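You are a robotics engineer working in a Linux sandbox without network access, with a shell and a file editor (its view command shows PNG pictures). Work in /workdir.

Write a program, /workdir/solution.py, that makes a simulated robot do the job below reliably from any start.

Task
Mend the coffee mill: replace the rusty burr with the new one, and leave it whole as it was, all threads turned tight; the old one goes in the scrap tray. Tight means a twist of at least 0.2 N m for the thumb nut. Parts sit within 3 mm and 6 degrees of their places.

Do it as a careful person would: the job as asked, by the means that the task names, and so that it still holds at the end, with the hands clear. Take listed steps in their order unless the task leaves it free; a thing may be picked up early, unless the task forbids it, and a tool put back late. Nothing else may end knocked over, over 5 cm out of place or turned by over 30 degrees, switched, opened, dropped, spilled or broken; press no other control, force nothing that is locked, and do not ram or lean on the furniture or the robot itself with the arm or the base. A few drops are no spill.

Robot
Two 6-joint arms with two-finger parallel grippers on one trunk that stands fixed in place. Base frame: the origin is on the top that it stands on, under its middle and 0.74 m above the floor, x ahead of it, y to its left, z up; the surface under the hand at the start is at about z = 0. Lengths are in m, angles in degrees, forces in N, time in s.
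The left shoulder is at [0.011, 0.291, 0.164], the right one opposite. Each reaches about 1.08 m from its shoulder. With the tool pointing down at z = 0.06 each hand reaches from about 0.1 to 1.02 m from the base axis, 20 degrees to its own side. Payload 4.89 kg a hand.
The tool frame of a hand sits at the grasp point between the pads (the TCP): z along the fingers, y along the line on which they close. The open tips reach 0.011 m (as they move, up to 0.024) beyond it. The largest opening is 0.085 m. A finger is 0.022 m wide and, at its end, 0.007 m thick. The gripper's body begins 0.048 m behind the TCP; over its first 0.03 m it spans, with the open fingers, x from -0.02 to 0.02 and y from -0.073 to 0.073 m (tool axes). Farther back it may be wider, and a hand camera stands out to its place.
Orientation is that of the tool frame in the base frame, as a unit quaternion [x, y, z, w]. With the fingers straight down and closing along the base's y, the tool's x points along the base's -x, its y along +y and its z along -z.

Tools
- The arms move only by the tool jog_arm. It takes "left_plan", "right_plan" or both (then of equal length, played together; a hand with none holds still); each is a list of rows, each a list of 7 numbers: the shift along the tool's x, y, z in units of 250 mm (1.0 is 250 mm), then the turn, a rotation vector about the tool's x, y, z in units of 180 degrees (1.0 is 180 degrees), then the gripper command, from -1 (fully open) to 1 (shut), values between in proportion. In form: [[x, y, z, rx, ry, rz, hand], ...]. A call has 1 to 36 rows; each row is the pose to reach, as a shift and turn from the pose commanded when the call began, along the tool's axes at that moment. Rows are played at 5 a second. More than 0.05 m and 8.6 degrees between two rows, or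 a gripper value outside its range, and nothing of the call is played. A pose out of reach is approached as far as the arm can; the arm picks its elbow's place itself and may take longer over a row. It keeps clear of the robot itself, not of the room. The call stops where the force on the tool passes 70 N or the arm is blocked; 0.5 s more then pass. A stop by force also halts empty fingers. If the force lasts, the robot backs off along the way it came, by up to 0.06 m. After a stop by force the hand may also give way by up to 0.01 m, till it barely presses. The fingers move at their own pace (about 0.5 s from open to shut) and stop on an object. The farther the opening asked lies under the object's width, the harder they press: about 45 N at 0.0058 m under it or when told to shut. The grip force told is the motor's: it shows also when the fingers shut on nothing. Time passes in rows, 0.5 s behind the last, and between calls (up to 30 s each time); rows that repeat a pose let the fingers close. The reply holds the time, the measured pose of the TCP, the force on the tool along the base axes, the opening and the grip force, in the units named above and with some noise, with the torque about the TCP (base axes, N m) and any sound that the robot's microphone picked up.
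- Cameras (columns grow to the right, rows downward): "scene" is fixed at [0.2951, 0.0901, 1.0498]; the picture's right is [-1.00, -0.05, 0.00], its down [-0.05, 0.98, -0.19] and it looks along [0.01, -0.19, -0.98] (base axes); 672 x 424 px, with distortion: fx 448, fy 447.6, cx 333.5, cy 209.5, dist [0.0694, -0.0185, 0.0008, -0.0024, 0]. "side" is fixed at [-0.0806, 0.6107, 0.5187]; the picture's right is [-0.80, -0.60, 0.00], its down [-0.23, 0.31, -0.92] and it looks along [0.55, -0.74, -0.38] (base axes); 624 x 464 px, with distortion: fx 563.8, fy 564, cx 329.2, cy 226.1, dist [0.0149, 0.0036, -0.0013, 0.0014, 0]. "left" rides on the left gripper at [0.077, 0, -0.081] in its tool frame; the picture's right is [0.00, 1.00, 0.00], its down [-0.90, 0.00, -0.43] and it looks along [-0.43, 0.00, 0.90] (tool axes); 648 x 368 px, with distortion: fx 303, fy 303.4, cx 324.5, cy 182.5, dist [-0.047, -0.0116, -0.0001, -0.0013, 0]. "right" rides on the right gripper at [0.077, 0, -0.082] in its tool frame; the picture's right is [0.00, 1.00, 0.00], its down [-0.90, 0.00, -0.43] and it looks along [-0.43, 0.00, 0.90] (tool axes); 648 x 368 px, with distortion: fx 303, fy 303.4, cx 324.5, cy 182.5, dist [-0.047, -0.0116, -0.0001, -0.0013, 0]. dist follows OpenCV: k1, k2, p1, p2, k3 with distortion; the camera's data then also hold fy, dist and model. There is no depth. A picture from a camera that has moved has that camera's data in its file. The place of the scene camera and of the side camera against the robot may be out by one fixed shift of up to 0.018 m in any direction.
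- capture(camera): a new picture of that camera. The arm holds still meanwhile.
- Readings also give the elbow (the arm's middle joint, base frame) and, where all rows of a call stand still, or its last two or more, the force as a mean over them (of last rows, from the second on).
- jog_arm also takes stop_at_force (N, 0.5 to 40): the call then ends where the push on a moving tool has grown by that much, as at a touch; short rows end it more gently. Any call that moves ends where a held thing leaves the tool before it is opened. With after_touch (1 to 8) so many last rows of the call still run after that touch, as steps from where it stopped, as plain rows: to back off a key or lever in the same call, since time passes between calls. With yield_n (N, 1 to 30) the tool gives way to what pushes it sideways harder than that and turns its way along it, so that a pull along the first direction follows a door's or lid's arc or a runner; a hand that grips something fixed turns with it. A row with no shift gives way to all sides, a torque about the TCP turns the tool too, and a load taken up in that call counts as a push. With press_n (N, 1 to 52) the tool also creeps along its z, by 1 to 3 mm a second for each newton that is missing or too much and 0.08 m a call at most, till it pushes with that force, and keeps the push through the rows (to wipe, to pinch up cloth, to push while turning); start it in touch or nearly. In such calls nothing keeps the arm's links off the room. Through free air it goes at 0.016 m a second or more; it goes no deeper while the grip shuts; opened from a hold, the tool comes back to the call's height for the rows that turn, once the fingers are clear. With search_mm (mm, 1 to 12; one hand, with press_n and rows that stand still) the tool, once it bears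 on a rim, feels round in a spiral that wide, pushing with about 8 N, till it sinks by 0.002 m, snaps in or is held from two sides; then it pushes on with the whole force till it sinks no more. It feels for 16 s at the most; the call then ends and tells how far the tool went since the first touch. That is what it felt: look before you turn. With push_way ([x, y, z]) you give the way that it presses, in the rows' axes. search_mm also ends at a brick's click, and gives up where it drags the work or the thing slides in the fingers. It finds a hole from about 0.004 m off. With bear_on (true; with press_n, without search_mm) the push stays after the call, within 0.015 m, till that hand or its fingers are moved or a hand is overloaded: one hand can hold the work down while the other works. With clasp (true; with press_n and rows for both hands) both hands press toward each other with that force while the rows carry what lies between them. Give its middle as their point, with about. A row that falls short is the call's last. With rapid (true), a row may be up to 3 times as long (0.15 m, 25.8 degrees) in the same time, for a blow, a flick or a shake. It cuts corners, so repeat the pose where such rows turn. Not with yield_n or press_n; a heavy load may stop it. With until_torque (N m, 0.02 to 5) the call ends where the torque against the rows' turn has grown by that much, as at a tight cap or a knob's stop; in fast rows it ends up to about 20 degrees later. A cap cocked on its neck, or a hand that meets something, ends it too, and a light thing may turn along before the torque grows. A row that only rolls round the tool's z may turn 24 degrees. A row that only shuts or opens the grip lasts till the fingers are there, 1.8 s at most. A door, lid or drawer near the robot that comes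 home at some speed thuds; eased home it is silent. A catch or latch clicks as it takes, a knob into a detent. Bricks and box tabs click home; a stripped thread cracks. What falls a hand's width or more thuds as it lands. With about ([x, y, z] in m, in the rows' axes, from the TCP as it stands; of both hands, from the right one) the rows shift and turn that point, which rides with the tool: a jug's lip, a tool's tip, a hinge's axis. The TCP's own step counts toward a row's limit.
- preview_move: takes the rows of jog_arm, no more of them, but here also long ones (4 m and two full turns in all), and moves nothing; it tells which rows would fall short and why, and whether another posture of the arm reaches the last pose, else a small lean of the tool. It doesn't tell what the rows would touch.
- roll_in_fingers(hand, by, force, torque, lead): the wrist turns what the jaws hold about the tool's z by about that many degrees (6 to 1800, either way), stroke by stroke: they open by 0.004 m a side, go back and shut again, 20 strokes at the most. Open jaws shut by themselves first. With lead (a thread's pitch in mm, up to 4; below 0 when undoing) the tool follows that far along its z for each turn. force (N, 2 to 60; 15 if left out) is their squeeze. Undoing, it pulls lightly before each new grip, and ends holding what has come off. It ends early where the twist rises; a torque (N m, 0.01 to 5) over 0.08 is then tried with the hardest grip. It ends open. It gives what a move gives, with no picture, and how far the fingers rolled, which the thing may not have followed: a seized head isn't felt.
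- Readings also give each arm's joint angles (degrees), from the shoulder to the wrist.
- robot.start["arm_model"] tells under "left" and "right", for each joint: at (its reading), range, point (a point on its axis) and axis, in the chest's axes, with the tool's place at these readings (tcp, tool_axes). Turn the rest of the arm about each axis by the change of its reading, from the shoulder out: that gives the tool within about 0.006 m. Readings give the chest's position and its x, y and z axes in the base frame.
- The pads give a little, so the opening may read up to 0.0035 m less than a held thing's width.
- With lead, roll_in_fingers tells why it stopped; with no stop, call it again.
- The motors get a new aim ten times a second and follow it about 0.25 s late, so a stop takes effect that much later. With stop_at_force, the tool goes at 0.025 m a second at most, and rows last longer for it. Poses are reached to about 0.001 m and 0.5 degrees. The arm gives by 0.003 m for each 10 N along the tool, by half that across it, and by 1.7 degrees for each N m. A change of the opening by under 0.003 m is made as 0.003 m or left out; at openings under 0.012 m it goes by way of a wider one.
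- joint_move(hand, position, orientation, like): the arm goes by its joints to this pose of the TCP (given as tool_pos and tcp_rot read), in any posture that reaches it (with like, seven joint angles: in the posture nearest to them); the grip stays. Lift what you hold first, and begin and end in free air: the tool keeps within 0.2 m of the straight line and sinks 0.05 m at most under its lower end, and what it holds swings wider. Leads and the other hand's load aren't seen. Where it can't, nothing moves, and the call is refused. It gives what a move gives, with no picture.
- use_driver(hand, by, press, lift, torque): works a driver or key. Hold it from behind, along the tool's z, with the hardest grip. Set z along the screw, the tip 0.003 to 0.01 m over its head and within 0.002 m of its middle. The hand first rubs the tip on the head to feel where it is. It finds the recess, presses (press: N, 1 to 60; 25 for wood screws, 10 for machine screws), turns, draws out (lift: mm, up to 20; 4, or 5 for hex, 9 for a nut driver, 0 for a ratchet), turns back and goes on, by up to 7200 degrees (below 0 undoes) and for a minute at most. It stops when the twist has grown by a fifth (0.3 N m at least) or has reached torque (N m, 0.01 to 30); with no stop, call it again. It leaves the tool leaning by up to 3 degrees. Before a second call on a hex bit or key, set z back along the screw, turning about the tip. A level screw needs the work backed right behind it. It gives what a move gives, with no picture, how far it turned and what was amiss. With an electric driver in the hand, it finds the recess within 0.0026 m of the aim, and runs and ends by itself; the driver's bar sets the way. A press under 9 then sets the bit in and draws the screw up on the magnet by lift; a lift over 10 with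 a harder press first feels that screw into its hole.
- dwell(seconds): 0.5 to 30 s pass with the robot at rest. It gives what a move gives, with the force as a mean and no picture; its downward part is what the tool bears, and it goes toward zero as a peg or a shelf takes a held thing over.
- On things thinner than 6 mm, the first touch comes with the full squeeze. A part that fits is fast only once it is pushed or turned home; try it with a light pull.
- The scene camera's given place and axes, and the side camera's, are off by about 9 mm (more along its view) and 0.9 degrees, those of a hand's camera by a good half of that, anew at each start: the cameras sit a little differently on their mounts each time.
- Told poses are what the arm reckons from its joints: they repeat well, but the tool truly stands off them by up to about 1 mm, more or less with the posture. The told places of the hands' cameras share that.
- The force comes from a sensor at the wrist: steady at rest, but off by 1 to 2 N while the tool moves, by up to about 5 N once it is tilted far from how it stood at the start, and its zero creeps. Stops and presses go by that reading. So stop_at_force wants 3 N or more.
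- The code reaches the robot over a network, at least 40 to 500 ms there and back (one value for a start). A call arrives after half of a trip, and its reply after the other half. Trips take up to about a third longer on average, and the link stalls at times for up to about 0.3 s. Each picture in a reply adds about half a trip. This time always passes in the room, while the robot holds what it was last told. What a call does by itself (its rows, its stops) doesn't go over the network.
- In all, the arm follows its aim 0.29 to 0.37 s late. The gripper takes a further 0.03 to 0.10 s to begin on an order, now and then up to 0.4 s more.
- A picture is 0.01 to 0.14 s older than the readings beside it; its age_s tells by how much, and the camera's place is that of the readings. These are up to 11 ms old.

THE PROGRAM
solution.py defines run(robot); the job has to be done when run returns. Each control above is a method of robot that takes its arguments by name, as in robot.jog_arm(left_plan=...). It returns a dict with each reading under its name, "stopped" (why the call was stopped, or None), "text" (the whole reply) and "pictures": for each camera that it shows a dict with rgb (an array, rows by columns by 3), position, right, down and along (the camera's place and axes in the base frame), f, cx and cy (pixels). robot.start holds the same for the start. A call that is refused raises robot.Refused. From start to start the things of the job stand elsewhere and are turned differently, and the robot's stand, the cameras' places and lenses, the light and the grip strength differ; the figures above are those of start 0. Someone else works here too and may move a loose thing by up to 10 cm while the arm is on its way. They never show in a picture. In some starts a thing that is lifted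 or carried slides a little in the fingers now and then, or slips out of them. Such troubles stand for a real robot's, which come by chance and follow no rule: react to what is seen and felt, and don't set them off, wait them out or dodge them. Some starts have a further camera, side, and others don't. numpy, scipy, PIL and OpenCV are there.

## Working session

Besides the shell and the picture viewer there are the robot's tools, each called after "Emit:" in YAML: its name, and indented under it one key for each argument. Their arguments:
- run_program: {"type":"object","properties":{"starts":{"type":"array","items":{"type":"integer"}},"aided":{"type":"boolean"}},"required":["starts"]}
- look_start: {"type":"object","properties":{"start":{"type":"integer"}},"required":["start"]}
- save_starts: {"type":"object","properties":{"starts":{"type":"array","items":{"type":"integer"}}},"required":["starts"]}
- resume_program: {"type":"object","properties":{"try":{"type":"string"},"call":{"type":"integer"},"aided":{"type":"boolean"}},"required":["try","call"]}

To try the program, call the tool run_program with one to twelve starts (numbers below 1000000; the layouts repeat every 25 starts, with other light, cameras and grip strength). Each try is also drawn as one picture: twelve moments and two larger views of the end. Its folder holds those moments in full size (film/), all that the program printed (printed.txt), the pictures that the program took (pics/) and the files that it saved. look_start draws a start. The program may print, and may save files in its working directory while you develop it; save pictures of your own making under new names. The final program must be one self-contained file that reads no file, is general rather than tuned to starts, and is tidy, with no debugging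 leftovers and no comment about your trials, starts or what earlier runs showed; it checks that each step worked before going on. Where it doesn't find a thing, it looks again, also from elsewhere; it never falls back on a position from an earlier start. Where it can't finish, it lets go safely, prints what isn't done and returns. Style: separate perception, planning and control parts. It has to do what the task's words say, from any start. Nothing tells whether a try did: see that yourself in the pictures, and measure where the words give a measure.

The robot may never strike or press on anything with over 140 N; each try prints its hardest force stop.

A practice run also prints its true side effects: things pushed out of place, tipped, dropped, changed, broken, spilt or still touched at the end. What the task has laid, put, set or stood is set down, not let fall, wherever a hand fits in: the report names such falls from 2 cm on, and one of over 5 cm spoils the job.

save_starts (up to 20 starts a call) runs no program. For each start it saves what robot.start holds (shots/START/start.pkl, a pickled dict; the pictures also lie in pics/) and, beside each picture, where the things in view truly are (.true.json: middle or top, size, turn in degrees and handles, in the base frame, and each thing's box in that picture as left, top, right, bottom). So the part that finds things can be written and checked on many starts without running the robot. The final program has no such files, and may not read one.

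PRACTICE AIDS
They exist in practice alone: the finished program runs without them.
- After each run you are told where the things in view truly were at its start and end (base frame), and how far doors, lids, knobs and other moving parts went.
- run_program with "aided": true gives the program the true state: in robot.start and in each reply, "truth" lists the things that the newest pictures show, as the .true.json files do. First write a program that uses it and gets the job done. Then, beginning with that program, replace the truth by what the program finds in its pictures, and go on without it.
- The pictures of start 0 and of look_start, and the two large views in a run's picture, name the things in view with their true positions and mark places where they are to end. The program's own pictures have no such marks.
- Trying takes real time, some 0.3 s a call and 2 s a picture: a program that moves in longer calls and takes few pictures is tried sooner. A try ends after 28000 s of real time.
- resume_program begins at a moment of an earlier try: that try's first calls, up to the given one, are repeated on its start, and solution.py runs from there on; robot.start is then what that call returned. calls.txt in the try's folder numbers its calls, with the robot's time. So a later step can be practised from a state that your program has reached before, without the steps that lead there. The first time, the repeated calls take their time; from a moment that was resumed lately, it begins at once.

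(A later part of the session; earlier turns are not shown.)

```bash
cd /workdir; cat src/d_control.py; cat dev/build.sh
```

```text
# ======================================================================================
# Control
# ======================================================================================

def grip_command(opening):
    return float(np.clip(1 - 2 * opening / MAX_OPENING, -1, 1))


class Hand:
    """One arm with its gripper and camera. It keeps track of the pose last commanded."""

    ROLL_STEP = 23.6

    def __init__(self, robot, side):
        self.robot, self.side = robot, side
        self.reading = robot.start
        self.pose = self.measured
        self.asked = self.opening
        self.load = None
        self.grip = None
        self.hold = None
        self.dropped = None
        picture = robot.start["pictures"].get(side) or self.picture()
        self.told_mount = self.mount = self.pose.inverse() @ camera_pose(picture)

    @property
    def measured(self):
        return Pose(self.reading[f"{self.side}_tool_pos"],
                    Rotation.from_quat(self.reading[f"{self.side}_tcp_rot"]).as_matrix())

    @property
    def opening(self):
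        return float(np.clip(self.reading[f"{self.side}_gripper_width"], 0, MAX_OPENING))

    @property
    def force(self):
        return np.array(self.reading[f"{self.side}_wrist_force"], float)

    @property
    def twist(self):
        return float(self.reading[f"{self.side}_ft_torque"][2])

    @property
    def wrist_roll(self):
        """The last joint's angle, growing as the downward tool turns anticlockwise from above."""
        angle = self.reading[f"{self.side}_joint angles"][-1]
        return angle if self.side == "left" else -angle

    def picture(self):
        return self.robot.capture(camera=self.side)["pictures"][self.side]

    def look(self):
        picture = self.picture()
        tool = camera_pose(picture) @ self.told_mount.inverse()
        view = View(picture, tool, self.mount, self.opening)
        if self.load:
            view.load = {self.load: tool @ self.hold}
        return view

    def jog(self, rows, **options):
        """Play rows of (shift, rotation vector, opening); tell whether the call was stopped."""
        plan = [[float(v) for v in (*np.divide(shift, 0.25), *np.divide(angles, 180.0),
                                    grip_command(opening))] for shift, angles, opening in rows]
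        self.reading = self.robot.jog_arm(**{f"{self.side}_plan": plan}, **options)
        shift, angles, self.asked = rows[-1]
        aim, now = self.pose @ Pose(shift, turn(*angles)), self.measured
        miss = aim.inverse() @ now
        miss_angles = rotation_vector(miss.R)
        stopped = bool(self.reading["stopped"])
        if (stopped or "press_n" in options or "out of reach" in self.reading["text"]
                or np.linalg.norm(miss.p) > 0.012 or np.linalg.norm(miss_angles) > 5):
            self.pose = now
        elif len(rows) > 2 and plan[-1] == plan[-3] and np.linalg.norm(shift) > 0.004:
            self.pose = aim @ Pose(0.4 * miss.p, turn(*(0.4 * miss_angles)))
        else:
            self.pose = aim
        if self.load and self.opening < 0.5 * self.grip.width:
            self.dropped, self.load = self.load, None
            raise Setback(f"the {self.dropped.name} slipped from the fingers")
        return stopped

    def follow(self, poses, opening=None, rest=2, **options):
        """Go through the poses and rest on the last; tell whether the move was stopped."""
        opening = self.asked if opening is None else opening
        poses = list(poses) + [poses[-1]] * rest
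        while poses:
            rows, origin = [], self.pose.inverse()
            while poses and len(rows) < 36:
                step = origin @ poses[0]
                angles = rotation_vector(step.R)
                if rows and np.linalg.norm(angles) > 170:
                    break
                rows.append((step.p, angles, opening))
                goal = poses.pop(0)
            if self.jog(rows, **options) or np.linalg.norm(goal.p - self.pose.p) > 0.004:
                return True
        return False

    def slide(self, goal, step=0.02, force=None, rest=0):
        """Go straight to goal, or until the push grows by force; tell whether it was stopped."""
        options = {"stop_at_force": force} if force else {}
        return self.follow(line(self.pose, goal, step), rest=rest, **options)

    def set_opening(self, opening):
        self.jog([((0, 0, 0), (0, 0, 0), opening)])

    def stand_still(self):
        self.jog([((0, 0, 0), (0, 0, 0), self.asked)] * 2)

    def roll(self, angle, opening, place=None, step=ROLL_STEP, **options):
        """Set the fingers, then roll about the tool's z while the TCP goes to place."""
        count = max(1, int(np.ceil(abs(angle) / step)))
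        shift = np.zeros(3) if place is None else self.pose.inverse().apply(place)
        first = 0 if opening != self.asked else 1
        return self.jog([(shift * k / count, (0, 0, angle * k / count), opening)
                         for k in range(first, count + 1)], **options)

    def feel_for_hole(self):
        """Spiral about with a light downward push until the load sinks."""
        way = [float(v) for v in self.pose.R.T @ -UP]
        self.jog([((0, 0, 0), (0, 0, 0), self.asked)] * 3, press_n=4, search_mm=4, push_way=way)


#!/bin/bash
cd /workdir
( for f in src/a_geometry.py src/b_perception.py src/c_planning.py src/d_control.py; do python3 -c "import sys;print(open('$f').read().strip('\n')+'\n\n')"; done; cat "$@" ) > solution.py
python3 -m py_compile solution.py && wc -l solution.py
```

```bash
cd /workdir; cat src/e_job.py
```

```text
# ======================================================================================
# The job
# ======================================================================================

SURVEY = (Pose((0.36, 0.15, 0.40), tool_axes(0, 12)), Pose((0.29, -0.20, 0.38), tool_axes(0, 15)))
SEARCH_POINTS = ((0.30, -0.10), (0.25, -0.35), (0.25, 0.20), (0.48, -0.35), (0.50, 0.10),
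                 (0.10, -0.10), (0.40, 0.42))
# The tool's yaw, lean, height and set-back for the views that calibrate the camera.
MILL_VIEWS = ((40, 0, 0.26, 0.02), (-20, 20, 0.30, -0.03), (-80, 0, 0.24, 0), (-140, 0, 0.25, 0.02))


class Worker:
    """Finding, taking and setting down things. Each skill looks first and checks its result."""

    TRIES = 8
    HOVER = Planner.HOVER

    def __init__(self, robot):
        self.observer = Observer()
        self.world, self.stack = self.observer.world, self.observer.stack
        self.hand, self.idle_hand = Hand(robot, "left"), Hand(robot, "right")
        self.planner = Planner(robot.start, self.world, [self.hand, self.idle_hand])
        self.view = None
        self.missing = None

    def attempt(self, step, *arguments):
        """Do a step; after a setback find out how things stand and do it again."""
        for tries_left in reversed(range(self.TRIES)):
            try:
                self.take_stock()
                return step(*arguments)
            except Setback as setback:
                if not tries_left:
                    raise
                print(f"Trying again: {setback}.")

    def take_stock(self):
        """Find the thing that was dropped or was not where it should have been."""
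        hand = self.hand
        if hand.dropped:
            thing, hand.dropped = hand.dropped, None
            self.missing = thing
            self.world[thing] = standing(*(hand.pose @ hand.hold).p[:2])
            hand.set_opening(hand.grip.opening)
            self.rise()
            if gap(self.world[thing], self.world[BOX]) < 0.03:
                views = list(self.look_round(BOX, self.world[BOX].p + thing.seat * UP, (0.26, 0.3)))
                if views and self.observer.find_on_shaft(views, thing):
                    self.missing = None
        if self.missing:
            self.rise()
            self.hunt(self.missing)
            self.missing = None

    def lose(self, thing, what_happened):
        self.missing = thing
        raise Setback(f"the {thing.name} {what_happened}")

    # ---- moving and looking ----------------------------------------------------------

    def go_to_best(self, poses, opening, merits=None):
        """Go to the best of the poses; give its index."""
        hand = self.hand
        if merits is None:
            merits = self.planner.rate(hand, poses, opening)
        index, path = self.planner.choose(hand, poses, merits, opening)
        if hand.follow(path, None if hand.load else opening):
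            raise Setback("the arm was stopped on its way")
        return index

    def rise(self):
        """Go straight up until the hand and its load are clear of everything."""
        hand = self.hand
        poses = [hand.pose.raised(height) for height in np.arange(0, 0.16, 0.01)]
        room = self.planner.check(hand, poses, hand.opening)[0]
        clear = int(np.argmax(np.minimum(room, 0.015)))
        if clear:
            hand.slide(poses[clear], force=15)

    def look_round(self, thing, point, heights):
        """Views of a point from up to three sides."""
        hand, eyes = self.hand, []
        for _ in range(3):
            poses, merits = self.planner.viewpoints(hand, point, heights, eyes,
                                                    self.observer.company(thing))
            try:
                self.go_to_best(poses, hand.opening if hand.load else MAX_OPENING, merits)
            except NoWay:
                return
            self.view = hand.look()
            eyes.append(self.view.camera.p)
            self.observer.refresh(self.view, but=self.observer.company(thing))
            yield self.view

    def hunt(self, thing):
        """Look for a thing from several sides, first where it was last seen, then all over."""
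        lead = self.observer.company(thing)[0]
        far, near = (0.36,), (0.14, 0.22, 0.3, 0.36)

        def shows(point, heights):
            views = self.look_round(thing, point + 0.02 * UP, np.add(heights, 0.6 * point[2]))
            if lead not in GRIPS:
                return any(self.observer.find([view], thing) for view in views)
            views, least = list(views), Observer.LIKELY if heights is near else Observer.FAINT
            return len(views) > 1 and self.observer.find_fallen(views, thing, least)

        places = [(standing(*point).p, far) for point in SEARCH_POINTS]
        if lead in self.world:
            places.insert(0, (self.world[lead].p, near if lead in GRIPS else far))
        for point, heights in places:
            if shows(point, heights):
                seen_closely = heights is near and gap(self.world[lead], Pose(point)) < 0.05
                if lead not in GRIPS or seen_closely or shows(self.world[lead].p, near):
                    return
        raise Trouble(f"the {thing.name} is nowhere to be seen")

    def spot(self, thing, least=Observer.LIKELY):
        """Take a picture from where the hand is; tell whether it shows the thing."""
        self.view = self.hand.look()
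        self.observer.refresh(self.view, but=self.observer.company(thing))
        return self.observer.find([self.view], thing, least)

    def confirm(self, thing, tolerance):
        """See that a thing is still within tolerance of where it was, and measure it anew."""
        before = self.world[thing]
        if not self.spot(thing):
            self.lose(thing, "did not show where it was expected")
        now = self.world[thing]
        if gap(before, now) > tolerance or abs(wrap(before.yaw - now.yaw)) > 15:
            self.rise()
            raise Setback(f"the {thing.name} has moved")

    # ---- taking and setting down -----------------------------------------------------

    def is_upright(self, thing):
        return thing in self.stack or thing in self.world and self.world[thing].tilt < 1

    def grip_pose(self, thing, grip):
        return (level(self.world[thing]) if thing in self.stack else self.world[thing]) @ grip.tool

    def way_out(self, thing, grip):
        """The shift that takes the open fingers off a part."""
        if thing in self.stack:
            return UP * {NUT: 0.045, CRANK: 0.045, COVER: 0.06}.get(thing, 0.125)
        return self.HOVER * (UP if grip in GRIPS[thing] else -self.grip_pose(thing, grip).R[:, 2])

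    def reach_round(self, thing, grips, merits=None):
        """Bring the open fingers round a part; give the grip that was chosen."""
        hand = self.hand
        upright = self.is_upright(thing)
        if merits is None:
            merits = self.planner.rate_grips(hand, thing, level(self.world[thing]), grips)
        hovers = [self.grip_pose(thing, g).shifted(self.way_out(thing, g)) for g in grips]
        grip = grips[self.go_to_best(hovers, grips[0].opening, merits)]
        self.planner.failed_grips.append(self.grip_pose(thing, grip))
        if upright:
            self.confirm(thing, 0.012)
        goal = self.grip_pose(thing, grip)
        hover = goal.shifted(self.way_out(thing, grip))
        if gap(hover, hand.pose) > 0.002 or not thing.is_round:
            hand.slide(hover)
        if hand.slide(goal, 0.005, force=6, rest=2) and hand.pose.p[2] > goal.p[2] + 0.0015:
            hand.slide(hover, 0.01)
            self.lose(thing, "could not be reached: the fingers met something")
        if upright:
            self.confirm(thing, 0.005)
            miss = self.grip_pose(thing, grip).p - self.view.tool.p
            if np.linalg.norm(miss) > 0.001:
                hand.slide(hand.pose.shifted(0.8 * miss))
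        self.planner.failed_grips.pop()
        return grip

    def pick(self, thing, grips, merits=None):
        hand = self.hand
        grip = self.reach_round(thing, grips, merits)
        hand.set_opening(0.0)
        if abs(hand.opening - grip.width) > max(0.0025, grip.play * grip.width):
            self.planner.failed_grips.append(hand.pose)
            hand.set_opening(grip.opening)
            hand.slide(hand.pose.shifted(self.way_out(thing, grip)), 0.005, force=15)
            self.lose(thing, "did not sit between the fingers as it should")
        self.take_up(thing, grip)

    def take_up(self, thing, grip):
        """Lift the gripped part clear of where it was."""
        hand = self.hand
        away = (self.way_out(thing, grip) + self.HOVER * UP) / 2
        pose = self.grip_pose(thing, grip) @ grip.tool.inverse()
        del self.world[thing]
        hand.load, hand.grip, hand.hold = thing, grip, hand.measured.inverse() @ pose
        hand.hold.p[1] = grip.tool.inverse().p[1]
        if thing in self.stack:
            self.stack.remove(thing)
        if is_on_mill(pose):
            self.lift_off_shaft()
        else:
            hand.slide(hand.pose.shifted(away), 0.015)

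    def lift_off_shaft(self):
        hand = self.hand
        for _ in range(5):
            rest = SHAFT_TOP + 0.004 - (hand.pose @ hand.hold).apply(hand.load.corners)[:, 2].min()
            if rest <= 0 or not hand.slide(hand.pose.raised(rest), 0.005, force=10):
                hand.slide(hand.pose.raised(0.018), 0.015)
                return
        raise Trouble(f"the {hand.load.name} sticks on the shaft")

    def measure_load(self):
        """Note it if the last picture shows that the held part has slid in the fingers."""
        hand = self.hand
        hold, corners = self.observer.find_load(self.view), hand.load.corners
        if hold and np.linalg.norm(hold.apply(corners) - hand.hold.apply(corners), axis=1).mean() > 0.002:
            hand.hold = hold

    def carry_over(self, places, merits, lift=HOVER):
        """Bring the load to lift above the best of the places; give that place."""
        hovers = [place.raised(lift) @ self.hand.hold.inverse() for place in places]
        return places[self.go_to_best(hovers, self.hand.opening, merits)]

    def carry_to(self, target, touching, lift=HOVER):
        """Bring the load to lift above the target, a round one turned as suits the arm."""
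        hand = self.hand
        turns = range(0, 360, 15) if hand.load.is_round else (0,)
        places = [target @ standing(0, 0, yaw) for yaw in turns]
        poses = [place @ hand.hold.inverse() for place in places]
        merits = self.planner.rate(hand, poses, hand.grip.opening, touching, lift)
        if hand.load in (HOPPER, COVER):
            merits[1:] *= 0.5
        return self.carry_over(places, merits, lift)

    def let_go(self, place):
        hand = self.hand
        self.world[hand.load], hand.load = place, None
        hand.set_opening(hand.grip.opening)

    def lower_to(self, place):
        """Lower the load on to a level surface."""
        hand = self.hand
        self.measure_load()
        goal = place @ hand.hold.inverse()
        hand.slide(goal.raised(0.03))
        for _ in range(3):
            before = hand.pose.p[2]
            hand.slide(goal.raised(-0.003), 0.004, force=7 if hand.load is HOPPER else 4)
            if hand.pose.p[2] < goal.p[2] + 0.003 or hand.pose.p[2] > before - 0.002:
                break
        if hand.measured.p[2] > goal.p[2] + 0.01:
            hand.slide(goal.raised(self.HOVER))
            self.planner.bad_spots.append(place)
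            raise Setback(f"the {hand.load.name} met something on its way down")

    def leave(self, place):
        """Let go of the load, draw back and see where it has come to rest."""
        hand, thing = self.hand, self.hand.load
        self.let_go(place)
        hand.slide(hand.pose.shifted(self.way_out(thing, hand.grip)), 0.015, rest=1)
        if not (self.is_upright(thing) and self.spot(thing)):
            self.missing = thing
            self.take_stock()

    def park(self):
        """Set the load down on a free spot of the table."""
        hand = self.hand
        place = self.carry_over(*self.planner.parking(hand, hand.load, hand.grip))
        self.view = hand.look()
        self.observer.refresh(self.view)
        self.lower_to(place)
        self.leave(place)

    def take(self, thing, liking=1.0):
        """Pick a part up by a proper grip or, where none serves, by a makeshift one."""
        hand, merits = self.hand, np.zeros(1)
        if self.is_upright(thing):
            merits = liking * self.planner.rate_grips(hand, thing, level(self.world[thing]))
        if thing not in self.stack and merits.max() < 0.2:
            grip = self.planner.makeshift_grip(hand, thing)
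            if grip:
                return self.pick(thing, [grip], np.ones(1))
        if not merits.any():
            raise NoWay(f"no grip reaches the {thing.name}")
        return self.pick(thing, GRIPS[thing], merits)

    def free_and_take(self, thing, liking=1.0):
        """Pick a part up; if the hand cannot get at it, move its nearest neighbour away first."""
        try:
            self.take(thing, liking)
        except NoWay:
            gaps = {t: gap(self.world[t], self.world[thing]) for t in GRIPS.keys() - {thing, *self.stack}}
            if min(gaps.values(), default=1.0) > 0.15:
                raise
            self.take(min(gaps, key=gaps.get))
            self.park()
            self.take(thing, liking)

    def fetch(self, thing, liking=1.0):
        """Get a part into a proper grip, first standing it up within easy reach if need be."""
        for _ in range(self.TRIES):
            if not self.hand.load:
                self.free_and_take(thing, liking)
            if self.hand.grip in GRIPS[thing]:
                return
            self.park()
        raise Trouble(f"the {thing.name} cannot be brought into a proper grip")

    def set_aside(self, thing):
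        """Stand a part on a free spot of the table."""
        for _ in range(self.TRIES):
            if self.is_upright(thing) and self.planner.elbow_room(thing) > 0.012:
                return
            if not self.hand.load:
                self.free_and_take(thing)
            self.park()
        raise Trouble(f"the {thing.name} cannot be stood on the table")

    def withdraw(self):
        """Set down whatever is held, and lift the open hand clear."""
        hand = self.hand
        if hand.load:
            with suppress(Trouble):
                self.rise()
                self.park()
        with suppress(Trouble):
            if hand.load:
                hand.slide(hand.pose.raised(-hand.pose.p[2]), 0.005, force=7)
                self.let_go(hand.pose @ hand.hold)
        hand.set_opening(max(hand.asked, min(hand.opening + 0.008, MAX_OPENING)))
        self.rise()
        with suppress(Trouble):
            self.go_to_best([hand.pose.raised(max(0.0, 0.34 - hand.pose.p[2]))], hand.asked)


class Repair(Worker):
    """The steps of the repair. Each can be begun anew from wherever a setback has left it."""

    TIGHT = 0.36        # N m on the thumb nut, well over the 0.2 that is asked
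    SWING = 166.0       # how far the wrist rolls each way
    CRANK_DRAG = 5.0    # about how far the nut takes the crank along as it comes down on it

    def __init__(self, robot):
        super().__init__(robot)
        self.crank_yaw = 0.0    # which way the crank pointed at first, against the box
        self.nut_is_tight = False

    def steps(self):
        return [("find the things", self.survey),
                ("take the thumb nut off", self.undo_nut),
                *[(f"take the {t.name} off", self.set_aside, t) for t in (CRANK, COVER, HOPPER)],
                ("put the rusty burr in the scrap tray", self.scrap_old_burr),
                *[(f"put the {t.name} on", self.put_on, t) for t in (NEW_BURR, HOPPER, COVER, CRANK)],
                ("turn the thumb nut tight", self.do_up_nut),
                ("look the work over", self.look_over)]

    # ---- looking the work over -------------------------------------------------------

    def survey(self):
        """Fold the right arm away, find the things and calibrate the left camera on the mill."""
        self.hand.follow(line(self.hand.pose, SURVEY[0]), MAX_OPENING)
        views = [self.hand.look()]
        if self.idle_hand.follow(self.planner.arms["right"].fold(self.idle_hand.pose)):
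            raise Setback("the right arm did not fold away")
        self.go_to_best(SURVEY[1:], MAX_OPENING)
        views.append(self.hand.look())
        if not any(self.observer.find([view], BOX) for view in reversed(views)):
            self.missing = BOX
        views += self.attempt(self.calibrate)
        for view in views:
            view.mount = self.hand.mount
        for thing in (LEAFLET, TRAY, NEW_BURR):
            if not self.observer.find(views, thing):
                self.attempt(self.hunt, thing)

    def calibrate(self):
        views, sightings = [], []
        for yaw, lean, height, back in MILL_VIEWS:
            R = tool_axes(yaw, lean)
            self.go_to_best([Pose(self.world[BOX].p + height * UP - back * R[:, 0], R)], MAX_OPENING)
            views.append(self.hand.look())
            sightings.append(self.observer.sight_mill(views[-1]))
            if not sightings[-1]:
                self.lose(BOX, "did not show where it was expected")
        mount = self.observer.calibrate(views, sightings)
        if not mount:
            self.lose(BOX, "does not stand alike in all views")
        self.hand.mount = mount
        self.crank_yaw = self.world[CRANK].yaw - self.world[BOX].yaw
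        return views

    def look_over(self):
        """See that the rusty burr is still in the tray."""
        if not self.hand.load:
            self.hunt(TRAY)
            if not self.observer.find([self.view], OLD_BURR):
                self.hunt(OLD_BURR)
        self.scrap_old_burr()

    # ---- the parts on the shaft ------------------------------------------------------

    def home(self, thing):
        """The pose in which a part goes on to the mill."""
        yaw = self.crank_yaw + self.CRANK_DRAG if thing is CRANK else 0.0
        return self.world[BOX] @ standing(0, 0, yaw, thing.seat)

    def old_burr_is_scrapped(self):
        if OLD_BURR not in self.world:
            return False
        in_tray = self.world[TRAY].inverse() @ self.world[OLD_BURR]
        return np.all(np.abs(in_tray.apply(OLD_BURR.corners.mean(axis=0))) < (0.048, 0.038, 0.028))

    def scrap_old_burr(self):
        if self.old_burr_is_scrapped():
            return
        self.fetch(OLD_BURR)
        turned = self.carry_to(self.world[TRAY].raised(TRAY_FLOOR), [TRAY]).R
        self.confirm(TRAY, 0.012)
        place = Pose(self.world[TRAY].p + TRAY_FLOOR * UP, turned)
        self.lower_to(place)
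        self.leave(place)
        if not self.observer.find([self.view], TRAY):
            self.lose(TRAY, "did not show where it was expected")
        if not self.old_burr_is_scrapped():
            raise Setback("the rusty burr is not in the tray")

    def bring_over_shaft(self, thing):
        """Hold a part true over the shaft; give the tool's pose that would seat it."""
        hand = self.hand
        fits = self.planner.rate_grips(hand, thing, self.home(thing))
        self.fetch(thing, {CRANK: fits, NEW_BURR: 1.0}.get(thing, 0.6 + 0.4 * fits))
        before = self.home(thing)
        place = self.carry_to(before, self.observer.company(BOX), SHAFT_TOP + 0.022 - thing.seat)
        if thing is not HOPPER:
            self.confirm(BOX, 0.012)
        elif self.spot(BOX, Observer.SURE) and gap(before, self.home(thing)) > 0.012:
            raise Setback("the mill box has moved")
        self.measure_load()
        return self.home(thing) @ before.inverse() @ place @ hand.hold.inverse()

    def work_down(self, height):
        """Lower the load, feeling for its way where it catches; tell whether it rests at height."""
        hand, in_vain = self.hand, 0
        for _ in range(12):
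            before = hand.pose.p[2]
            hand.slide(hand.pose.raised(height - 0.005 - before), 0.004,
                       force=7 if hand.load is HOPPER else 5)
            caught = hand.pose.p[2]
            if caught < height + 0.0025 or in_vain == 2:
                break
            if caught > before - 0.008:
                hand.feel_for_hole()
                in_vain += hand.pose.p[2] > caught - 0.002
        return abs(hand.measured.p[2] - height) < 0.0035

    def put_on(self, thing):
        """Slide a part down the shaft on to its seat."""
        hand = self.hand
        if thing in self.stack:
            return
        seated = self.bring_over_shaft(thing)
        entry = seated.raised(SHAFT_TOP - thing.seat)
        hand.slide(entry.raised(0.006), 0.01, rest=2)
        if not self.work_down(seated.p[2]):
            self.lift_off_shaft()
            self.park()
            self.lose(BOX, f"did not take the {thing.name} down to its seat")
        self.let_go(self.home(thing))
        self.stack.append(thing)
        hand.slide(hand.pose.raised(0.02), 0.005, force=10)
        hand.slide(hand.pose.raised(entry.p[2] + 0.025 - hand.pose.p[2]), rest=1)
        if not self.spot(thing):
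            self.lose(thing, "did not show on the mill")

    def crank_error(self):
        return wrap(self.world[CRANK].yaw - self.world[BOX].yaw - self.crank_yaw)

    def aim_crank(self, aim, tolerance):
        """Bring the loose crank to aim degrees from where it pointed at first."""
        for _ in range(10):
            if abs(self.crank_error() - aim) < tolerance:
                return
            self.turn_crank(aim)
        raise Setback("the crank does not follow the fingers")

    def turn_crank(self, aim):
        """Lead the crank by its knob toward the aim, by a short arc at most."""
        hand = self.hand
        grip = self.reach_round(CRANK, KNOB_GRIPS)
        hand.set_opening(grip.width)
        angle = float(np.clip(aim - self.crank_error(), -24, 24))
        shaft = standing(*self.world[BOX].p[:2])
        hand.follow([shaft @ standing(0, 0, part) @ shaft.inverse() @ hand.pose
                     for part in np.linspace(0, angle, 9)[1:]], stop_at_force=10)
        self.world.update(moved({CRANK: self.world[CRANK]}, 0, 0, 0, angle))
        hand.set_opening(grip.opening)
        hand.slide(hand.pose.raised(0.05), rest=1)
        self.confirm(CRANK, 0.012)

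    # ---- the thumb nut ---------------------------------------------------------------

    def on_nut(self, height):
        """The TCP's place for the nut at this height."""
        return self.world[BOX].p + GRIPS[NUT][0].tool.p + height * UP

    def stroke(self, angle, opening=0.024, **options):
        """Roll the open hand back, then turn the nut by angle; anticlockwise undoes it."""
        hand, height = self.hand, self.world[NUT].p[2]
        hand.roll(hand.wrist_roll + angle / 2, 0.038, self.on_nut(height))
        begin = hand.wrist_roll
        end = self.on_nut(height + angle / 360 * THREAD_PITCH)
        hand.roll(begin - angle / 2, opening, end, **options)
        if hand.opening < 0.025:
            hand.set_opening(0.046)
            self.lose(NUT, "was not between the fingers")
        felt = 0.7 * (hand.measured.p - self.on_nut(height))
        self.world.update(moved({t: self.world[t] for t in self.observer.company(BOX)}, *felt[:2]))
        height += (hand.wrist_roll - begin) / 360 * THREAD_PITCH
        self.world[NUT] = self.world[BOX].raised(np.clip(height, NUT.seat, NUT.seat + THREAD_LENGTH))
        return height - NUT.seat

    def nut_is_free(self):
        """Pull lightly on the gripped nut; tell whether it comes along."""
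        hand = self.hand
        before, low = hand.pose, hand.measured.p[2]
        if not hand.slide(before.raised(0.005), 0.0015, force=8) and hand.measured.p[2] > low + 0.0035:
            return True
        hand.slide(before)
        return False

    def loosen_nut(self):
        """Break the nut loose with the hardest grip; give the grip that was chosen."""
        grip = self.reach_round(NUT, GRIPS[NUT])
        self.nut_is_tight = False
        self.stroke(100, 0.0, step=8)
        return grip

    def undo_nut(self):
        hand = self.hand
        if NUT in self.stack:
            grip = self.loosen_nut()
            for _ in range(14):
                if self.stroke(2 * self.SWING) > THREAD_LENGTH + 0.0003:
                    hand.set_opening(0.0)
                    if self.nut_is_free():
                        break
            else:
                raise Trouble("the thumb nut does not come off")
            self.world[NUT] = hand.measured @ grip.tool.inverse()
            self.take_up(NUT, grip)
        self.set_aside(NUT)

    def start_nut(self):
        """Set the nut on the shaft and turn it until the thread holds it."""
        hand = self.hand
        self.bring_over_shaft(NUT)
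        hand.roll(hand.wrist_roll - self.SWING, hand.asked)
        first_thread = self.home(NUT).raised(THREAD_LENGTH)
        entry = hand.pose.shifted(first_thread.p - (hand.pose @ hand.hold).p)
        hand.slide(entry.raised(0.009), 0.01, rest=2)
        hand.slide(entry.raised(-0.003), 0.002, force=4)
        if hand.measured.p[2] > entry.p[2] + 0.0015:
            hand.feel_for_hole()
        axis = [float(v) for v in hand.hold.p * [1, 1, 0]]
        hand.roll(2 * self.SWING, hand.asked, press_n=4, until_torque=0.15, about=axis)
        if self.nut_is_free():
            self.lift_off_shaft()
            self.park()
            self.lose(BOX, "did not take the thumb nut on its thread")
        self.let_go(first_thread.raised(-THREAD_PITCH))
        self.stack.append(NUT)

    def run_nut_down(self):
        """Turn the nut with a light grip; tell whether it has come to bear on the crank."""
        for _ in range(12):
            if self.stroke(-2 * self.SWING, until_torque=0.12) < 0.001 and self.hand.reading["stopped"]:
                return True
        return False

    def tighten_nut(self):
        """Turn the nut in small steps with the hardest grip; tell whether it has become tight."""
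        hand = self.hand
        hand.roll(min(hand.wrist_roll, 0), 0.038, self.on_nut(NUT.seat))
        hand.stand_still()
        zero = hand.twist
        hand.set_opening(0.0)
        for _ in range(30):
            hand.roll(4, 0.0)
            if hand.twist - zero > self.TIGHT:
                return True
        return False

    def leave_nut(self):
        self.hand.set_opening(0.046)
        self.hand.slide(self.hand.pose.raised(0.05), rest=1)

    def screw_nut_home(self):
        """With the fingers round the nut: run it down, tighten it and see where the crank ends."""
        if not self.run_nut_down():
            self.leave_nut()
            self.undo_nut()
            raise Setback("the thumb nut did not run down its thread")
        self.nut_is_tight = self.tighten_nut()
        self.leave_nut()
        self.confirm(CRANK, 0.012)

    def do_up_nut(self):
        """Screw the nut on and tighten it; do it over if it takes the crank too far along."""
        if NUT not in self.stack:
            if not self.hand.load:
                self.aim_crank(self.CRANK_DRAG, 4)
            self.start_nut()
            self.screw_nut_home()
        for tolerance in (3, 3, 4, 5, 5):
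            if self.nut_is_tight and abs(self.crank_error()) < tolerance:
                return
            self.loosen_nut()
            self.leave_nut()
            self.aim_crank(0.7, 1.5)
            self.reach_round(NUT, GRIPS[NUT])
            self.screw_nut_home()
        raise Trouble("the thumb nut does not get tight with the crank in its place")


def run(robot):
    repair = Repair(robot)
    steps = repair.steps()
    try:
        while steps:
            repair.attempt(*steps[0][1:])
            steps.pop(0)
        print("The mill is mended.")
    except (Trouble, robot.Refused) as trouble:
        print(f"Stopped: {trouble}. Not done: {'; '.join(step[0] for step in steps)}.")
    with suppress(robot.Refused):
        repair.withdraw()
```

```bash
cd /workdir; cat src/a_geometry.py; cat src/b_perception.py | head -280
```

```text
"""Mend the coffee mill: strip it, swap the burr, build it up again and tighten the thumb nut.

The file has five parts: geometry and the models of the things, perception, planning,
control, and the job that ties them together. Lengths are in m, angles in degrees.
"""
import itertools
from contextlib import suppress
from dataclasses import dataclass, field, replace

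import cv2
import numpy as np
from scipy import ndimage
from scipy.spatial.transform import Rotation

# ======================================================================================
# Geometry and models
# ======================================================================================

UP = np.array([0.0, 0.0, 1.0])
FINGERS_DOWN = np.diag([-1.0, 1.0, -1.0])


def unit(v):
    return v / np.maximum(np.linalg.norm(v, axis=-1, keepdims=True), 1e-12)


def ramp(values, low, high):
    return np.clip((values - low) / (high - low), 0, 1)


def wrap(angle, period=360.0):
    return (angle + period / 2) % period - period / 2


def turn(x=0.0, y=0.0, z=0.0):
    """The matrix of a rotation vector."""
    return cv2.Rodrigues(np.radians([x, y, z]))[0]


def rotation_vector(R):
    return Rotation.from_matrix(R).as_rotvec(degrees=True)


class Pose:
    """A place p and axes R; poses compose with @."""

    def __init__(self, p=(0.0, 0.0, 0.0), R=None):
        self.p = np.array(p, float)
        self.R = np.eye(3) if R is None else R

    def __matmul__(self, other):
        return Pose(self.apply(other.p), self.R @ other.R)

    def apply(self, points):
        return np.asarray(points) @ self.R.T + self.p

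    def inverse(self):
        return Pose(-self.R.T @ self.p, self.R.T)

    def shifted(self, shift):
        return Pose(self.p + shift, self.R)

    def raised(self, height):
        return self.shifted(height * UP)

    @property
    def yaw(self):
        """The turn about the vertical that is left when the tilt is taken out."""
        R = self.R
        return float(np.degrees(np.arctan2(R[1, 0] - R[0, 1], R[0, 0] + R[1, 1])))

    @property
    def tilt(self):
        return float(np.degrees(np.arccos(np.clip(self.R[2, 2], -1, 1))))


def standing(x, y, yaw=0.0, z=0.0):
    return Pose((x, y, z), turn(z=yaw))


def level(pose):
    return standing(*pose.p[:2], pose.yaw, pose.p[2])


def tool_axes(yaw, lean=0.0):
    """Fingers down, turned by yaw; a lean above 0 lifts the camera over the fingertips."""
    return turn(z=yaw) @ FINGERS_DOWN @ turn(y=lean)


def gap(a, b):
    """The level distance between two poses."""
    return float(np.linalg.norm((a.p - b.p)[:2]))


class Solid:
    """A convex piece through level polygons, lowest first, with sample points along its edges."""

    BEARINGS = np.array([(turn(z=a) @ turn(y=b))[:, 0]
                         for a in range(0, 360, 15) for b in (-60, -30, 0, 30, 60)])

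    def __init__(self, material, rings):
        self.material = material
        self.corners = np.vstack(rings)
        n, bands = len(rings[0]), len(rings) - 1
        self.normals = np.vstack([unit(np.cross(np.roll(low, -1, 0) - low, high - low))
                                  for low, high in zip(rings, rings[1:])] + [-UP, UP])
        self.bearings = np.vstack([self.normals, self.BEARINGS])
        self.extents = (self.corners @ self.bearings.T).max(axis=0)
        self.offsets = self.extents[:len(self.normals)]
        edges = []
        for (k, ring), i in itertools.product(enumerate(rings), range(n)):
            j = (i + 1) % n
            above, below = k * n + i if k < bands else -1, (k - 1) * n + i if k else -2
            edges.append((ring[i], ring[j], (above, below)))
            if k < bands:
                edges.append((ring[j], rings[k + 1][j], (above, k * n + j)))
        samples = []
        for a, b, faces in edges:
            count = int(np.clip(np.linalg.norm(b - a) / 0.003, 1, 24))
            samples += [(a + (b - a) * (k + 0.5) / count, unit(b - a), faces) for k in range(count)]
        self.points, self.tangents, self.faces = map(np.array, zip(*samples))

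    def distance(self, points):
        """How far the points are from the piece, at least; below 0 inside."""
        return (points @ self.bearings.T - self.extents).max(axis=-1)

    def outline(self, eye):
        """The edge points on the outline as seen from eye, and their anticlockwise directions."""
        facing = (self.normals @ eye > self.offsets).astype(int)
        sense = facing[self.faces[:, 0]] - facing[self.faces[:, 1]]
        return self.points[sense != 0], (self.tangents * sense[:, None])[sense != 0]

    def entry(self, eye, points, grow):
        """Where the rays from eye (0) through the points (1) enter the piece; inf for a miss."""
        rate = (points - eye) @ self.normals.T
        rate[np.abs(rate) < 1e-12] = 1e-12
        reach = (self.offsets + grow - self.normals @ eye) / rate
        first = np.where(rate < 0, reach, 0).max(axis=1)
        last = np.where(rate > 0, reach, np.inf).min(axis=1)
        return np.where(first < last, first, np.inf)


def circle(radius, z, count):
    angles = 2 * np.pi * np.arange(count) / count
    return np.stack([radius * np.cos(angles), radius * np.sin(angles), np.full(count, z)], 1)


def lathe(material, *profile, x=0.0, y=0.0, sides=32):
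    """A body of revolution through (radius, height) pairs."""
    return Solid(material, [circle(r / np.cos(np.pi / sides), z, sides) + (x, y, 0)
                            for r, z in profile])


def block(material, xs, ys, zs, top_xs=None, top_ys=None):
    """A box, or a wedge if its top has other limits."""
    def ring(across, along, z):
        (x0, x1), (y0, y1) = sorted(across), sorted(along)
        return np.array([[x0, y0, z], [x1, y0, z], [x1, y1, z], [x0, y1, z]])
    return Solid(material, [ring(xs, ys, zs[0]), ring(top_xs or xs, top_ys or ys, zs[1])])


def plate(material, *profile, longer=0.0, corner=0.002):
    """A body through (half width, height) pairs of squares or oblongs with cut corners."""
    rings = []
    for y, z in profile:
        x = y + longer
        half = np.array([[x, corner - y, z], [x, y - corner, z], [x - corner, y, z], [corner - x, y, z]])
        rings.append(np.vstack([half, half * [-1, -1, 1]]))
    return Solid(material, rings)


@dataclass(eq=False)
class Thing:
    """A model in its own frame: z up from the middle of its foot."""
    name: str
    solids: list
    marks: tuple = ()       # circles (material, radius, height) that show on its level faces
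    symmetry: float = 0.01  # the least turn that leaves it looking the same
    seat: float = 0.0       # the height of its foot in the whole mill
    corners: np.ndarray = field(init=False)

    def __post_init__(self):
        self.corners = np.vstack([solid.corners for solid in self.solids])

    @property
    def is_round(self):
        return self.symmetry < 1

    def resting(self, R, point=(0.0, 0.0, 0.0)):
        """Its pose on the table when its axes are R and this point of it is over the origin."""
        return Pose((*(-R @ point)[:2], -(self.corners @ R[2]).min()), R)


BOX_TOP = 0.086
SHAFT_TOP = 0.192
THREAD_PITCH = 0.00125
THREAD_LENGTH = 0.007
KNOB_X = 0.0835
CRANK_DROOP = 7.0
TRAY_FLOOR = 0.004


def burr_model(name, material):
    return Thing(name, [lathe(material, (0.018, 0), (0.0178, 0.009), (0.0105, 0.028))],
                 marks=((material, 0.0105, 0.028), ("hole", 0.0044, 0.028),
                        (material, 0.018, -0.0002), ("hole", 0.0044, -0.0002)),
                 seat=0.090)


BOX = Thing("mill box",
            [plate("wood", (0.064, 0.002), (0.064, 0.006)),
             plate("wood", (0.055, 0.006), (0.055, 0.078)),
             plate("wood", (0.062, 0.078), (0.062, 0.0825)),
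             lathe("black", (0.040, 0.084), (0.040, 0.090), (0.036, 0.096)),
             lathe("steel", (0.004, 0.090), (0.004, SHAFT_TOP), sides=16)], symmetry=90)
NEW_BURR = burr_model("new burr", "steel")
OLD_BURR = burr_model("rusty burr", "rust")
HOPPER = Thing("hopper",
               [lathe("black", (0.028, 0), (0.028, 0.028)),
                lathe("black", (0.028, 0.028), (0.043, 0.041), (0.043, 0.052), sides=64)],
               seat=0.090)
COVER = Thing("cover",
              [lathe("brass", (0.037, 0), (0.037, 0.007)),
               lathe("brass", (0.0442, 0.008), (0.0442, 0.0092), (0.012, 0.019), sides=64),
               lathe("brass", (0.012, 0.019), (0.012, 0.033))],
              marks=(("hole", 0.0045, 0.033),), seat=0.135)
CRANK = Thing("crank",
              [lathe("steel", (0.012, 0), (0.012, 0.014)),
               block("steel", (0.010, 0.090), (-0.006, 0.006), (0.001, 0.004)),
               lathe("knob", (0.007, 0.006), (0.0131, 0.020), (0.0128, 0.0315), (0.0075, 0.036),
                     x=KNOB_X, sides=24)],
              marks=(("hole", 0.0043, 0.014),), symmetry=360, seat=0.168)
NUT = Thing("thumb nut",
            [lathe("brass", (0.0131, 0), (0.0137, 0.0008), (0.0137, 0.0134), (0.0094, 0.0182),
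                   (0.0055, 0.0213), (0.002, 0.0223))],
            seat=0.182)
TRAY = Thing("scrap tray",
             [plate("red", (0.051, 0), (0.0552, 0.022), longer=0.01, corner=0.007)], symmetry=180)
TRAY_WALLS = [wall for s in (-1, 1)
              for wall in (block("red", (s * 0.059, s * 0.065), (-0.055, 0.055), (0, 0.022)),
                           block("red", (-0.065, 0.065), (s * 0.049, s * 0.055), (0, 0.022)))]
LEAFLET = Thing("leaflet",
                [block("paper", (-0.096, -0.090), (-0.21, 0.21), (0, 0.265), top_xs=(0.050, 0.056)),
                 block("paper", (-0.080, 0.097), (-0.21, 0.21), (0, 0.003))],
                symmetry=360)
ROBOT_FEET = Thing("robot's feet",
                   [lathe("black", (0.08, 0), (0.08, 0.24), x=0.011, y=y) for y in (-0.291, 0.291)]
                   + [lathe("black", (0.06, 0), (0.06, 0.14))])
STACK = (OLD_BURR, HOPPER, COVER, CRANK, NUT)

MAX_OPENING = 0.085
PAD_HALF_WIDTH = 0.011


def tip_reach(opening):
    """How far the fingertips stand beyond the TCP; they move on an arc."""
    return 0.024 - 0.0572 + np.sqrt(0.0572 ** 2 - (opening / 2 - 0.006) ** 2)


def finger_model(opening):
    """Both fingers with their links, in the tool's frame."""
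    tip, half = tip_reach(opening), opening / 2
    solids = []
    for s in (-1, 1):
        solids += [block("black", (-0.0115, 0.0115), (s * half, s * (half + 0.016)),
                         (tip - 0.040, tip), top_ys=(s * half, s * (half + 0.009))),
                   block("black", (-0.018, 0.018), (s * 0.004, s * 0.075), (-0.075, tip - 0.034),
                         top_xs=(-0.014, 0.014), top_ys=(s * half, s * (half + 0.036)))]
    return Thing("fingers", solids)


class Trouble(Exception):
    """A step cannot be done."""


class NoWay(Trouble):
    """An arm cannot get where a step needs it."""


class Setback(Trouble):
    """A step did not come off, and may be tried anew."""
# ======================================================================================
# Perception
# ======================================================================================

# The mix of red, green and blue that is higher on a material than beside it; zeros for
# a material whose look depends on what it mirrors.
CONTRAST = {"brass": (0.2, 1.0, -1.2), "red": (1.0, -1.6, 0.0), "wood": (0.0, -1.0, 0.0),
            "knob": (0.0, -1.0, 0.0), "black": (-1.0, 0.0, 0.0), "rust": (0.0, 0.0, 0.0),
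            "steel": (0.0, 0.0, 0.0), "paper": (0.0, 0.0, 1.0), "hole": (0.0, 0.0, 0.0)}


def camera_pose(picture):
    axes = np.stack([picture["right"], picture["down"], picture["along"]], axis=1)
    return Pose(picture["position"], Rotation.from_matrix(axes).as_matrix())


def sample(image, pixels):
    """The image's values at pixels, an array of any shape that ends in (column, row)."""
    flat = pixels.reshape(-1, pixels.shape[-2], 2).astype(np.float32)
    values = cv2.remap(image, flat, None, cv2.INTER_LINEAR, borderMode=cv2.BORDER_CONSTANT)
    return values.reshape(pixels.shape[:-1] + image.shape[2:])


class View:
    """A hand camera's picture, with its colours scaled so that the table reads (1, 1, 1)."""

    def __init__(self, picture, tool, mount, opening):
        self.picture, self.tool, self.mount = picture, tool, mount
        self.load = {}
        self.fingers = finger_model(opening)
        rgb = cv2.GaussianBlur(picture["rgb"].astype(np.float32), (0, 0), 0.9) + 1
        self.colour = rgb / self.table_colour(rgb)
        self.slopes = [cv2.Sobel(self.colour, -1, dx, 1 - dx, scale=0.125) for dx in (1, 0)]

    @staticmethod
    def table_colour(rgb):
        pixels = rgb[::4, ::4].reshape(-1, 3)
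        r, g, b = pixels.T
        beige = (g > 0.78 * r) & (b > 0.52 * g) & (b < 0.94 * g) & (g > 55)
        return np.median(pixels[beige] if beige.sum() > 200 else pixels, axis=0)

    @property
    def camera(self):
        return self.tool @ self.mount

    def project(self, points, camera=None):
        """Pixels of points in the base frame; far off the picture for points behind the lens."""
        local = (camera or self.camera).inverse().apply(points)
        x, y = np.moveaxis(local[..., :2] / np.maximum(local[..., 2:], 1e-3), -1, 0)
        k1, k2, p1, p2, k3 = self.picture.get("dist", [0] * 5)
        rr = np.minimum(x * x + y * y, 2.2)
        radial = 1 + rr * (k1 + rr * (k2 + rr * k3))
        cx, cy = np.clip(x, -2, 2), np.clip(y, -2, 2)
        u = x * radial + 2 * p1 * cx * cy + p2 * (rr + 2 * cx * cx)
        v = y * radial + 2 * p2 * cx * cy + p1 * (rr + 2 * cy * cy)
        f = self.picture["f"]
        return np.stack([f * u + self.picture["cx"],
                         self.picture.get("fy", f) * v + self.picture["cy"]], axis=-1)

    def frames(self, points, margin=3):
        pixels = self.project(points)
        rows, columns = self.colour.shape[:2]
        return np.all((pixels > margin) & (pixels < [columns - 1 - margin, rows - 1 - margin]), -1)

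    def sees(self, points, scene, margin=0.002):
        """Which points are in the picture and hidden neither by the fingers nor by the scene."""
        seen = self.frames(points)
        for thing, pose in [(self.fingers, self.tool), *scene.items()]:
            back = pose.inverse()
            eye = back.apply(self.camera.p)
            for solid in thing.solids:
                seen[seen] = solid.entry(eye, back.apply(points[seen]), margin) > 1
        return seen

    def shades(self):
        """For each kind of colour, how well each pixel matches it, from 0 to 1."""
        r, g, b = np.moveaxis(self.colour, -1, 0)
        red, blue = r / g, b / g
        detail = cv2.GaussianBlur(np.abs(g - cv2.GaussianBlur(g, (0, 0), 2)), (0, 0), 2) / (g + 0.3)
        return {"busy": ramp(detail, 0.006, 0.018),
                "brass": ramp(blue, 0.68, 0.48) * ramp(red, 2.0, 1.7) * ramp(g, 0.12, 0.25),
                "wood": (ramp(red, 1.15, 1.35) * ramp(red, 2.7, 2.2) * ramp(g, 0.75, 0.55)
                         * ramp(blue, 0.3, 0.45) * ramp(r, 0.08, 0.16)),
                "red": ramp(red, 2.0, 2.6) * ramp(r, 0.2, 0.35) * ramp(blue, 0.7, 0.9),
                "rust": ramp(red, 1.4, 1.8) * ramp(blue, 0.95, 0.8) * ramp(r, 0.1, 0.2),
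                "black": ramp(r, 0.45, 0.3) * ramp(r - g, 0.1, 0.05),
                "dark": ramp(g, 0.8, 0.3),
                "grey": ramp(b / r, 0.98, 1.12) * ramp(g, 0.2, 0.35),
                "paper": ramp(b / r, 1.05, 1.15) * ramp(g, 0.7, 0.95),
                "table": (ramp(np.abs(red - 1.02), 0.25, 0.12) * ramp(b / r, 0.68, 0.8)
                          * ramp(b / r, 1.13, 1.03) * ramp(g, 0.3, 0.5))}

    def clear_pixels(self, scene):
        """A mask of the pixels that show neither the fingers nor a thing of the scene."""
        mask = np.ones(self.colour.shape[:2], np.float32)
        for thing, pose in [(self.fingers, self.tool), *scene.items()]:
            for solid in thing.solids:
                points = pose.apply(np.vstack([solid.corners, solid.points]))
                points = points[self.camera.inverse().apply(points)[:, 2] > 0.02]
                if len(points) > 2:
                    hull = cv2.convexHull(self.project(points).astype(np.int32))
                    cv2.fillConvexPoly(mask, hull, 0)
        return cv2.erode(mask, np.ones((7, 7)))

    def edge_strength(self, pixels, normals, contrast):
        """How strongly the picture changes across each edge point, at several places for each."""
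        dx, dy = (sample(slope, pixels) for slope in self.slopes)
        nx, ny = normals[:, None, :1], normals[:, None, 1:]
        across, along = dx * nx + dy * ny, dx * ny - dy * nx
        mix = contrast[:, None, :]
        known = contrast.any(axis=1)[:, None]
        rise = np.where(known, -np.sum(across * mix, -1), 0.7 * np.linalg.norm(across, axis=-1))
        skew = np.where(known, np.sum(along * mix, -1), 0.7 * np.linalg.norm(along, axis=-1))
        return np.maximum(rise, 0) ** 3 / (rise ** 2 + 4 * skew ** 2 + 1e-9)


class Outline:
    """The edge points of one thing that a view should show, given the scene around it."""

    def __init__(self, view, thing, scene):
        self.view, self.thing = view, thing
        pose = scene[thing]
        eye = pose.inverse().apply(view.camera.p)
        groups = [(solid.material, False, *solid.outline(eye)) for solid in thing.solids]
        for material, radius, z in thing.marks:
            if np.sign(z) * unit(eye - z * UP)[2] > 0.3:
                ring = circle(radius, z + 1e-4, 32)
                groups.append((material, True, ring, unit(np.cross(UP, ring))))
        materials, is_mark = (np.array([g[k] for g in groups for _ in g[2]]) for k in (0, 1))
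        points, tangents = (np.vstack([g[k] for g in groups]) for k in (2, 3))
        outward = unit(np.cross(points - eye, tangents)) * ~is_mark[:, None]
        beside = pose.apply(points + 0.0007 * outward)
        keep = np.ones(len(points), bool)

        def hide_behind(other):
            back = scene[other].inverse()
            for solid in other.solids:
                depth = solid.entry(back.apply(view.camera.p), back.apply(beside[keep]), 0.0)
                alike = (materials[keep] == solid.material) & ~is_mark[keep]
                keep[keep] = np.where(alike, np.isinf(depth), depth > 0.995)

        hide_behind(thing)
        self.whole = keep.sum()
        keep &= view.sees(beside, {})
        for other in scene.keys() - {thing}:
            hide_behind(other)
        self.points, self.tangents = points[keep], tangents[keep]
        self.contrast = np.array([CONTRAST[m] for m in materials[keep]]).reshape(-1, 3)

    def trace(self, pose, camera=None):
        """The points' pixels and the outward normals there."""
        pixels = self.view.project(pose.apply(self.points), camera)
        ahead = self.view.project(pose.apply(self.points + 1e-4 * self.tangents), camera)
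        return pixels, unit(ahead - pixels) @ [[0, 1], [-1, 0]]

    def match(self, pose, reach):
        """The picture's edges within reach pixels: their pixels, normals and sureness (0 to 1)."""
        pixels, normals = self.trace(pose)
        steps = np.arange(-reach - 1, reach + 1.1, 0.5)
        strength = self.view.edge_strength(pixels[:, None] + steps[:, None] * normals[:, None],
                                           normals, self.contrast)
        before, here, after = strength[:, :-2], strength[:, 1:-1], strength[:, 2:]
        peaks = here * (here >= before) * (here >= after)
        best = np.argmax(peaks * np.exp(-0.5 * (steps[1:-1] / reach) ** 2), axis=1)
        a, b, c, peak = (v[np.arange(len(best)), best] for v in (before, here, after, peaks))
        offset = steps[best + 1] + np.clip(0.25 * (c - a) / (2 * b - a - c + 1e-9), -0.25, 0.25)
        return pixels + offset[:, None] * normals, normals, ramp(peak, 0.008, 0.04)

    def agreement(self, pose, shifts):
        """For each shift of the pose, how many points lie on an edge of the picture."""
        if not len(self.points):
            return np.zeros(len(shifts))
        pixels = self.view.project(pose.apply(self.points)[:, None] + shifts)
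        strength = self.view.edge_strength(pixels, self.trace(pose)[1], self.contrast)
        return np.tanh(strength / 0.06).sum(axis=0)


@dataclass
class Fit:
    values: np.ndarray
    poses: dict
    hits: dict      # per outline, how surely each of its points lies on an edge of the picture

    def support(self, *things):
        """The share of the points in view that lie on an edge."""
        hits = [self.hits[o] for o in self.hits if o.thing in (things or self.poses)]
        return sum(map(np.sum, hits)) / max(sum(map(len, hits)), 25)

    def confirmed(self):
        """The share of the whole outline that two views both show; a lone straight edge counts 0."""
        shares = [0.0, 0.0]
        for o, hits in self.hits.items():
            normals = o.trace(self.poses[o.thing])[1]
            shown, in_view = (abs(np.linalg.det(normals.T * w @ normals)) for w in (hits, 1.0))
            shares.append(np.sqrt(shown / (in_view + 1)) * len(hits) / o.whole)
        return sorted(shares)[-2]


def fit_edges(views, arrange, spread, scene=None, reach=5.0, remount=None):
    """Adjust some values until the outlines of the things lie on the edges of the pictures.

    arrange(values) gives the things' poses and remount(values), if given, the camera's place
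    on the tool. The values begin at 0, and spread says how far from that each may well be.
    """
    spread = np.array(spread, float)
    values = np.zeros(len(spread))

    def misses(trial):
        poses, mount = arrange(trial), remount(trial) if remount else None
        return np.concatenate([[]] + [
            np.sum((o.view.project(poses[o.thing].apply(o.points), mount and o.view.tool @ mount)
                    - edges) * normals, axis=1) for o, (edges, normals, _) in zip(outlines, matches)])

    for stage, radius in enumerate(np.geomspace(reach, 1.5, 6)):
        poses = arrange(values)
        if stage % 3 == 0:
            outlines = [Outline(view, thing, {**(scene or {}), **poses})
                        for view in views for thing in poses]
            outlines = [o for o in outlines if len(o.points)]
        matches = [o.match(poses[o.thing], radius) for o in outlines]
        sure = np.concatenate([[]] + [m[2] for m in matches])
        miss = misses(values)
        slopes = np.stack([(misses(values + 0.01 * step) - miss) / 0.01
                           for step in np.diag(spread)], axis=1)
        change = np.zeros(len(spread))
        for _ in range(3):
            weights = 0.3 * sure / (1 + ((miss + slopes @ change) / (0.4 * radius)) ** 2)
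            change = np.linalg.solve(slopes.T * weights @ slopes + np.eye(len(spread)),
                                     -slopes.T @ (weights * miss) - values / spread)
        values = values + change * spread
        for view in views if remount else ():
            view.mount = remount(values)
    hits = sure * (np.abs(misses(values)) < 1.3)
    parts = np.split(hits, np.cumsum([len(o.points) for o in outlines]))
    return Fit(values, arrange(values), dict(zip(outlines, parts)))


def moved(poses, x, y, z=0.0, yaw=0.0):
    """The poses after one shift and one turn about the first of them."""
    first = next(iter(poses.values())).p
    move = standing(first[0] + x, first[1] + y, yaw, z) @ standing(-first[0], -first[1])
    return {thing: move @ pose for thing, pose in poses.items()}


def rank_guesses(views, guesses, scene, reach):
    """Shift each guess (poses of things) by up to reach to where it fits best; the best first."""
    place = next(iter(guesses[0].values()))
    step = min(np.linalg.norm(v.camera.p - place.p) / v.picture["f"] for v in views) * 1.6
    steps = np.arange(-np.ceil(reach / step), np.ceil(reach / step) + 1) * step
    shifts = np.array([(x, y, 0) for x in steps for y in steps])
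    options = []
    for poses in guesses:
        outlines = [Outline(v, thing, {**scene, **poses}) for v in views for thing in poses]
        scores = sum(o.agreement(poses[o.thing], shifts) for o in outlines)
        count = sum(len(o.points) for o in outlines)
        options.append((scores.max() / (count + 20), moved(poses, *shifts[scores.argmax()])))
    return [poses for _, poses in sorted(options, key=lambda option: -option[0])]


def settle(views, poses, scene, reach=0.008, yaws=(0.0,), heights=(0.0,)):
    """Fit things that stand together, from a guess that is good to within reach.

    yaws and heights are the changes of the guess's turn and height to try.
    """
    guesses = [moved(poses, 0, 0, z, yaw) for z in heights for yaw in yaws]
    guess = rank_guesses(views, guesses, scene, reach)[0]
    spread = (0.005, 0.005, 0.005 if len(heights) > 1 else 1e-6,
              1e-3 if next(iter(poses)).is_round else 5.0)
    return fit_edges(views, lambda values: moved(guess, *values), spread, scene)


def band(inner, outer, z):
    return np.vstack([circle(radius, z, 48) for radius in np.linspace(inner, outer, 5)])


def strip(x, ys, z):
    return np.linspace((x, ys[0], z), (x, ys[1], z), 80)


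# What each thing looks like from above: (shade, whether it is wanted there, level points).
```

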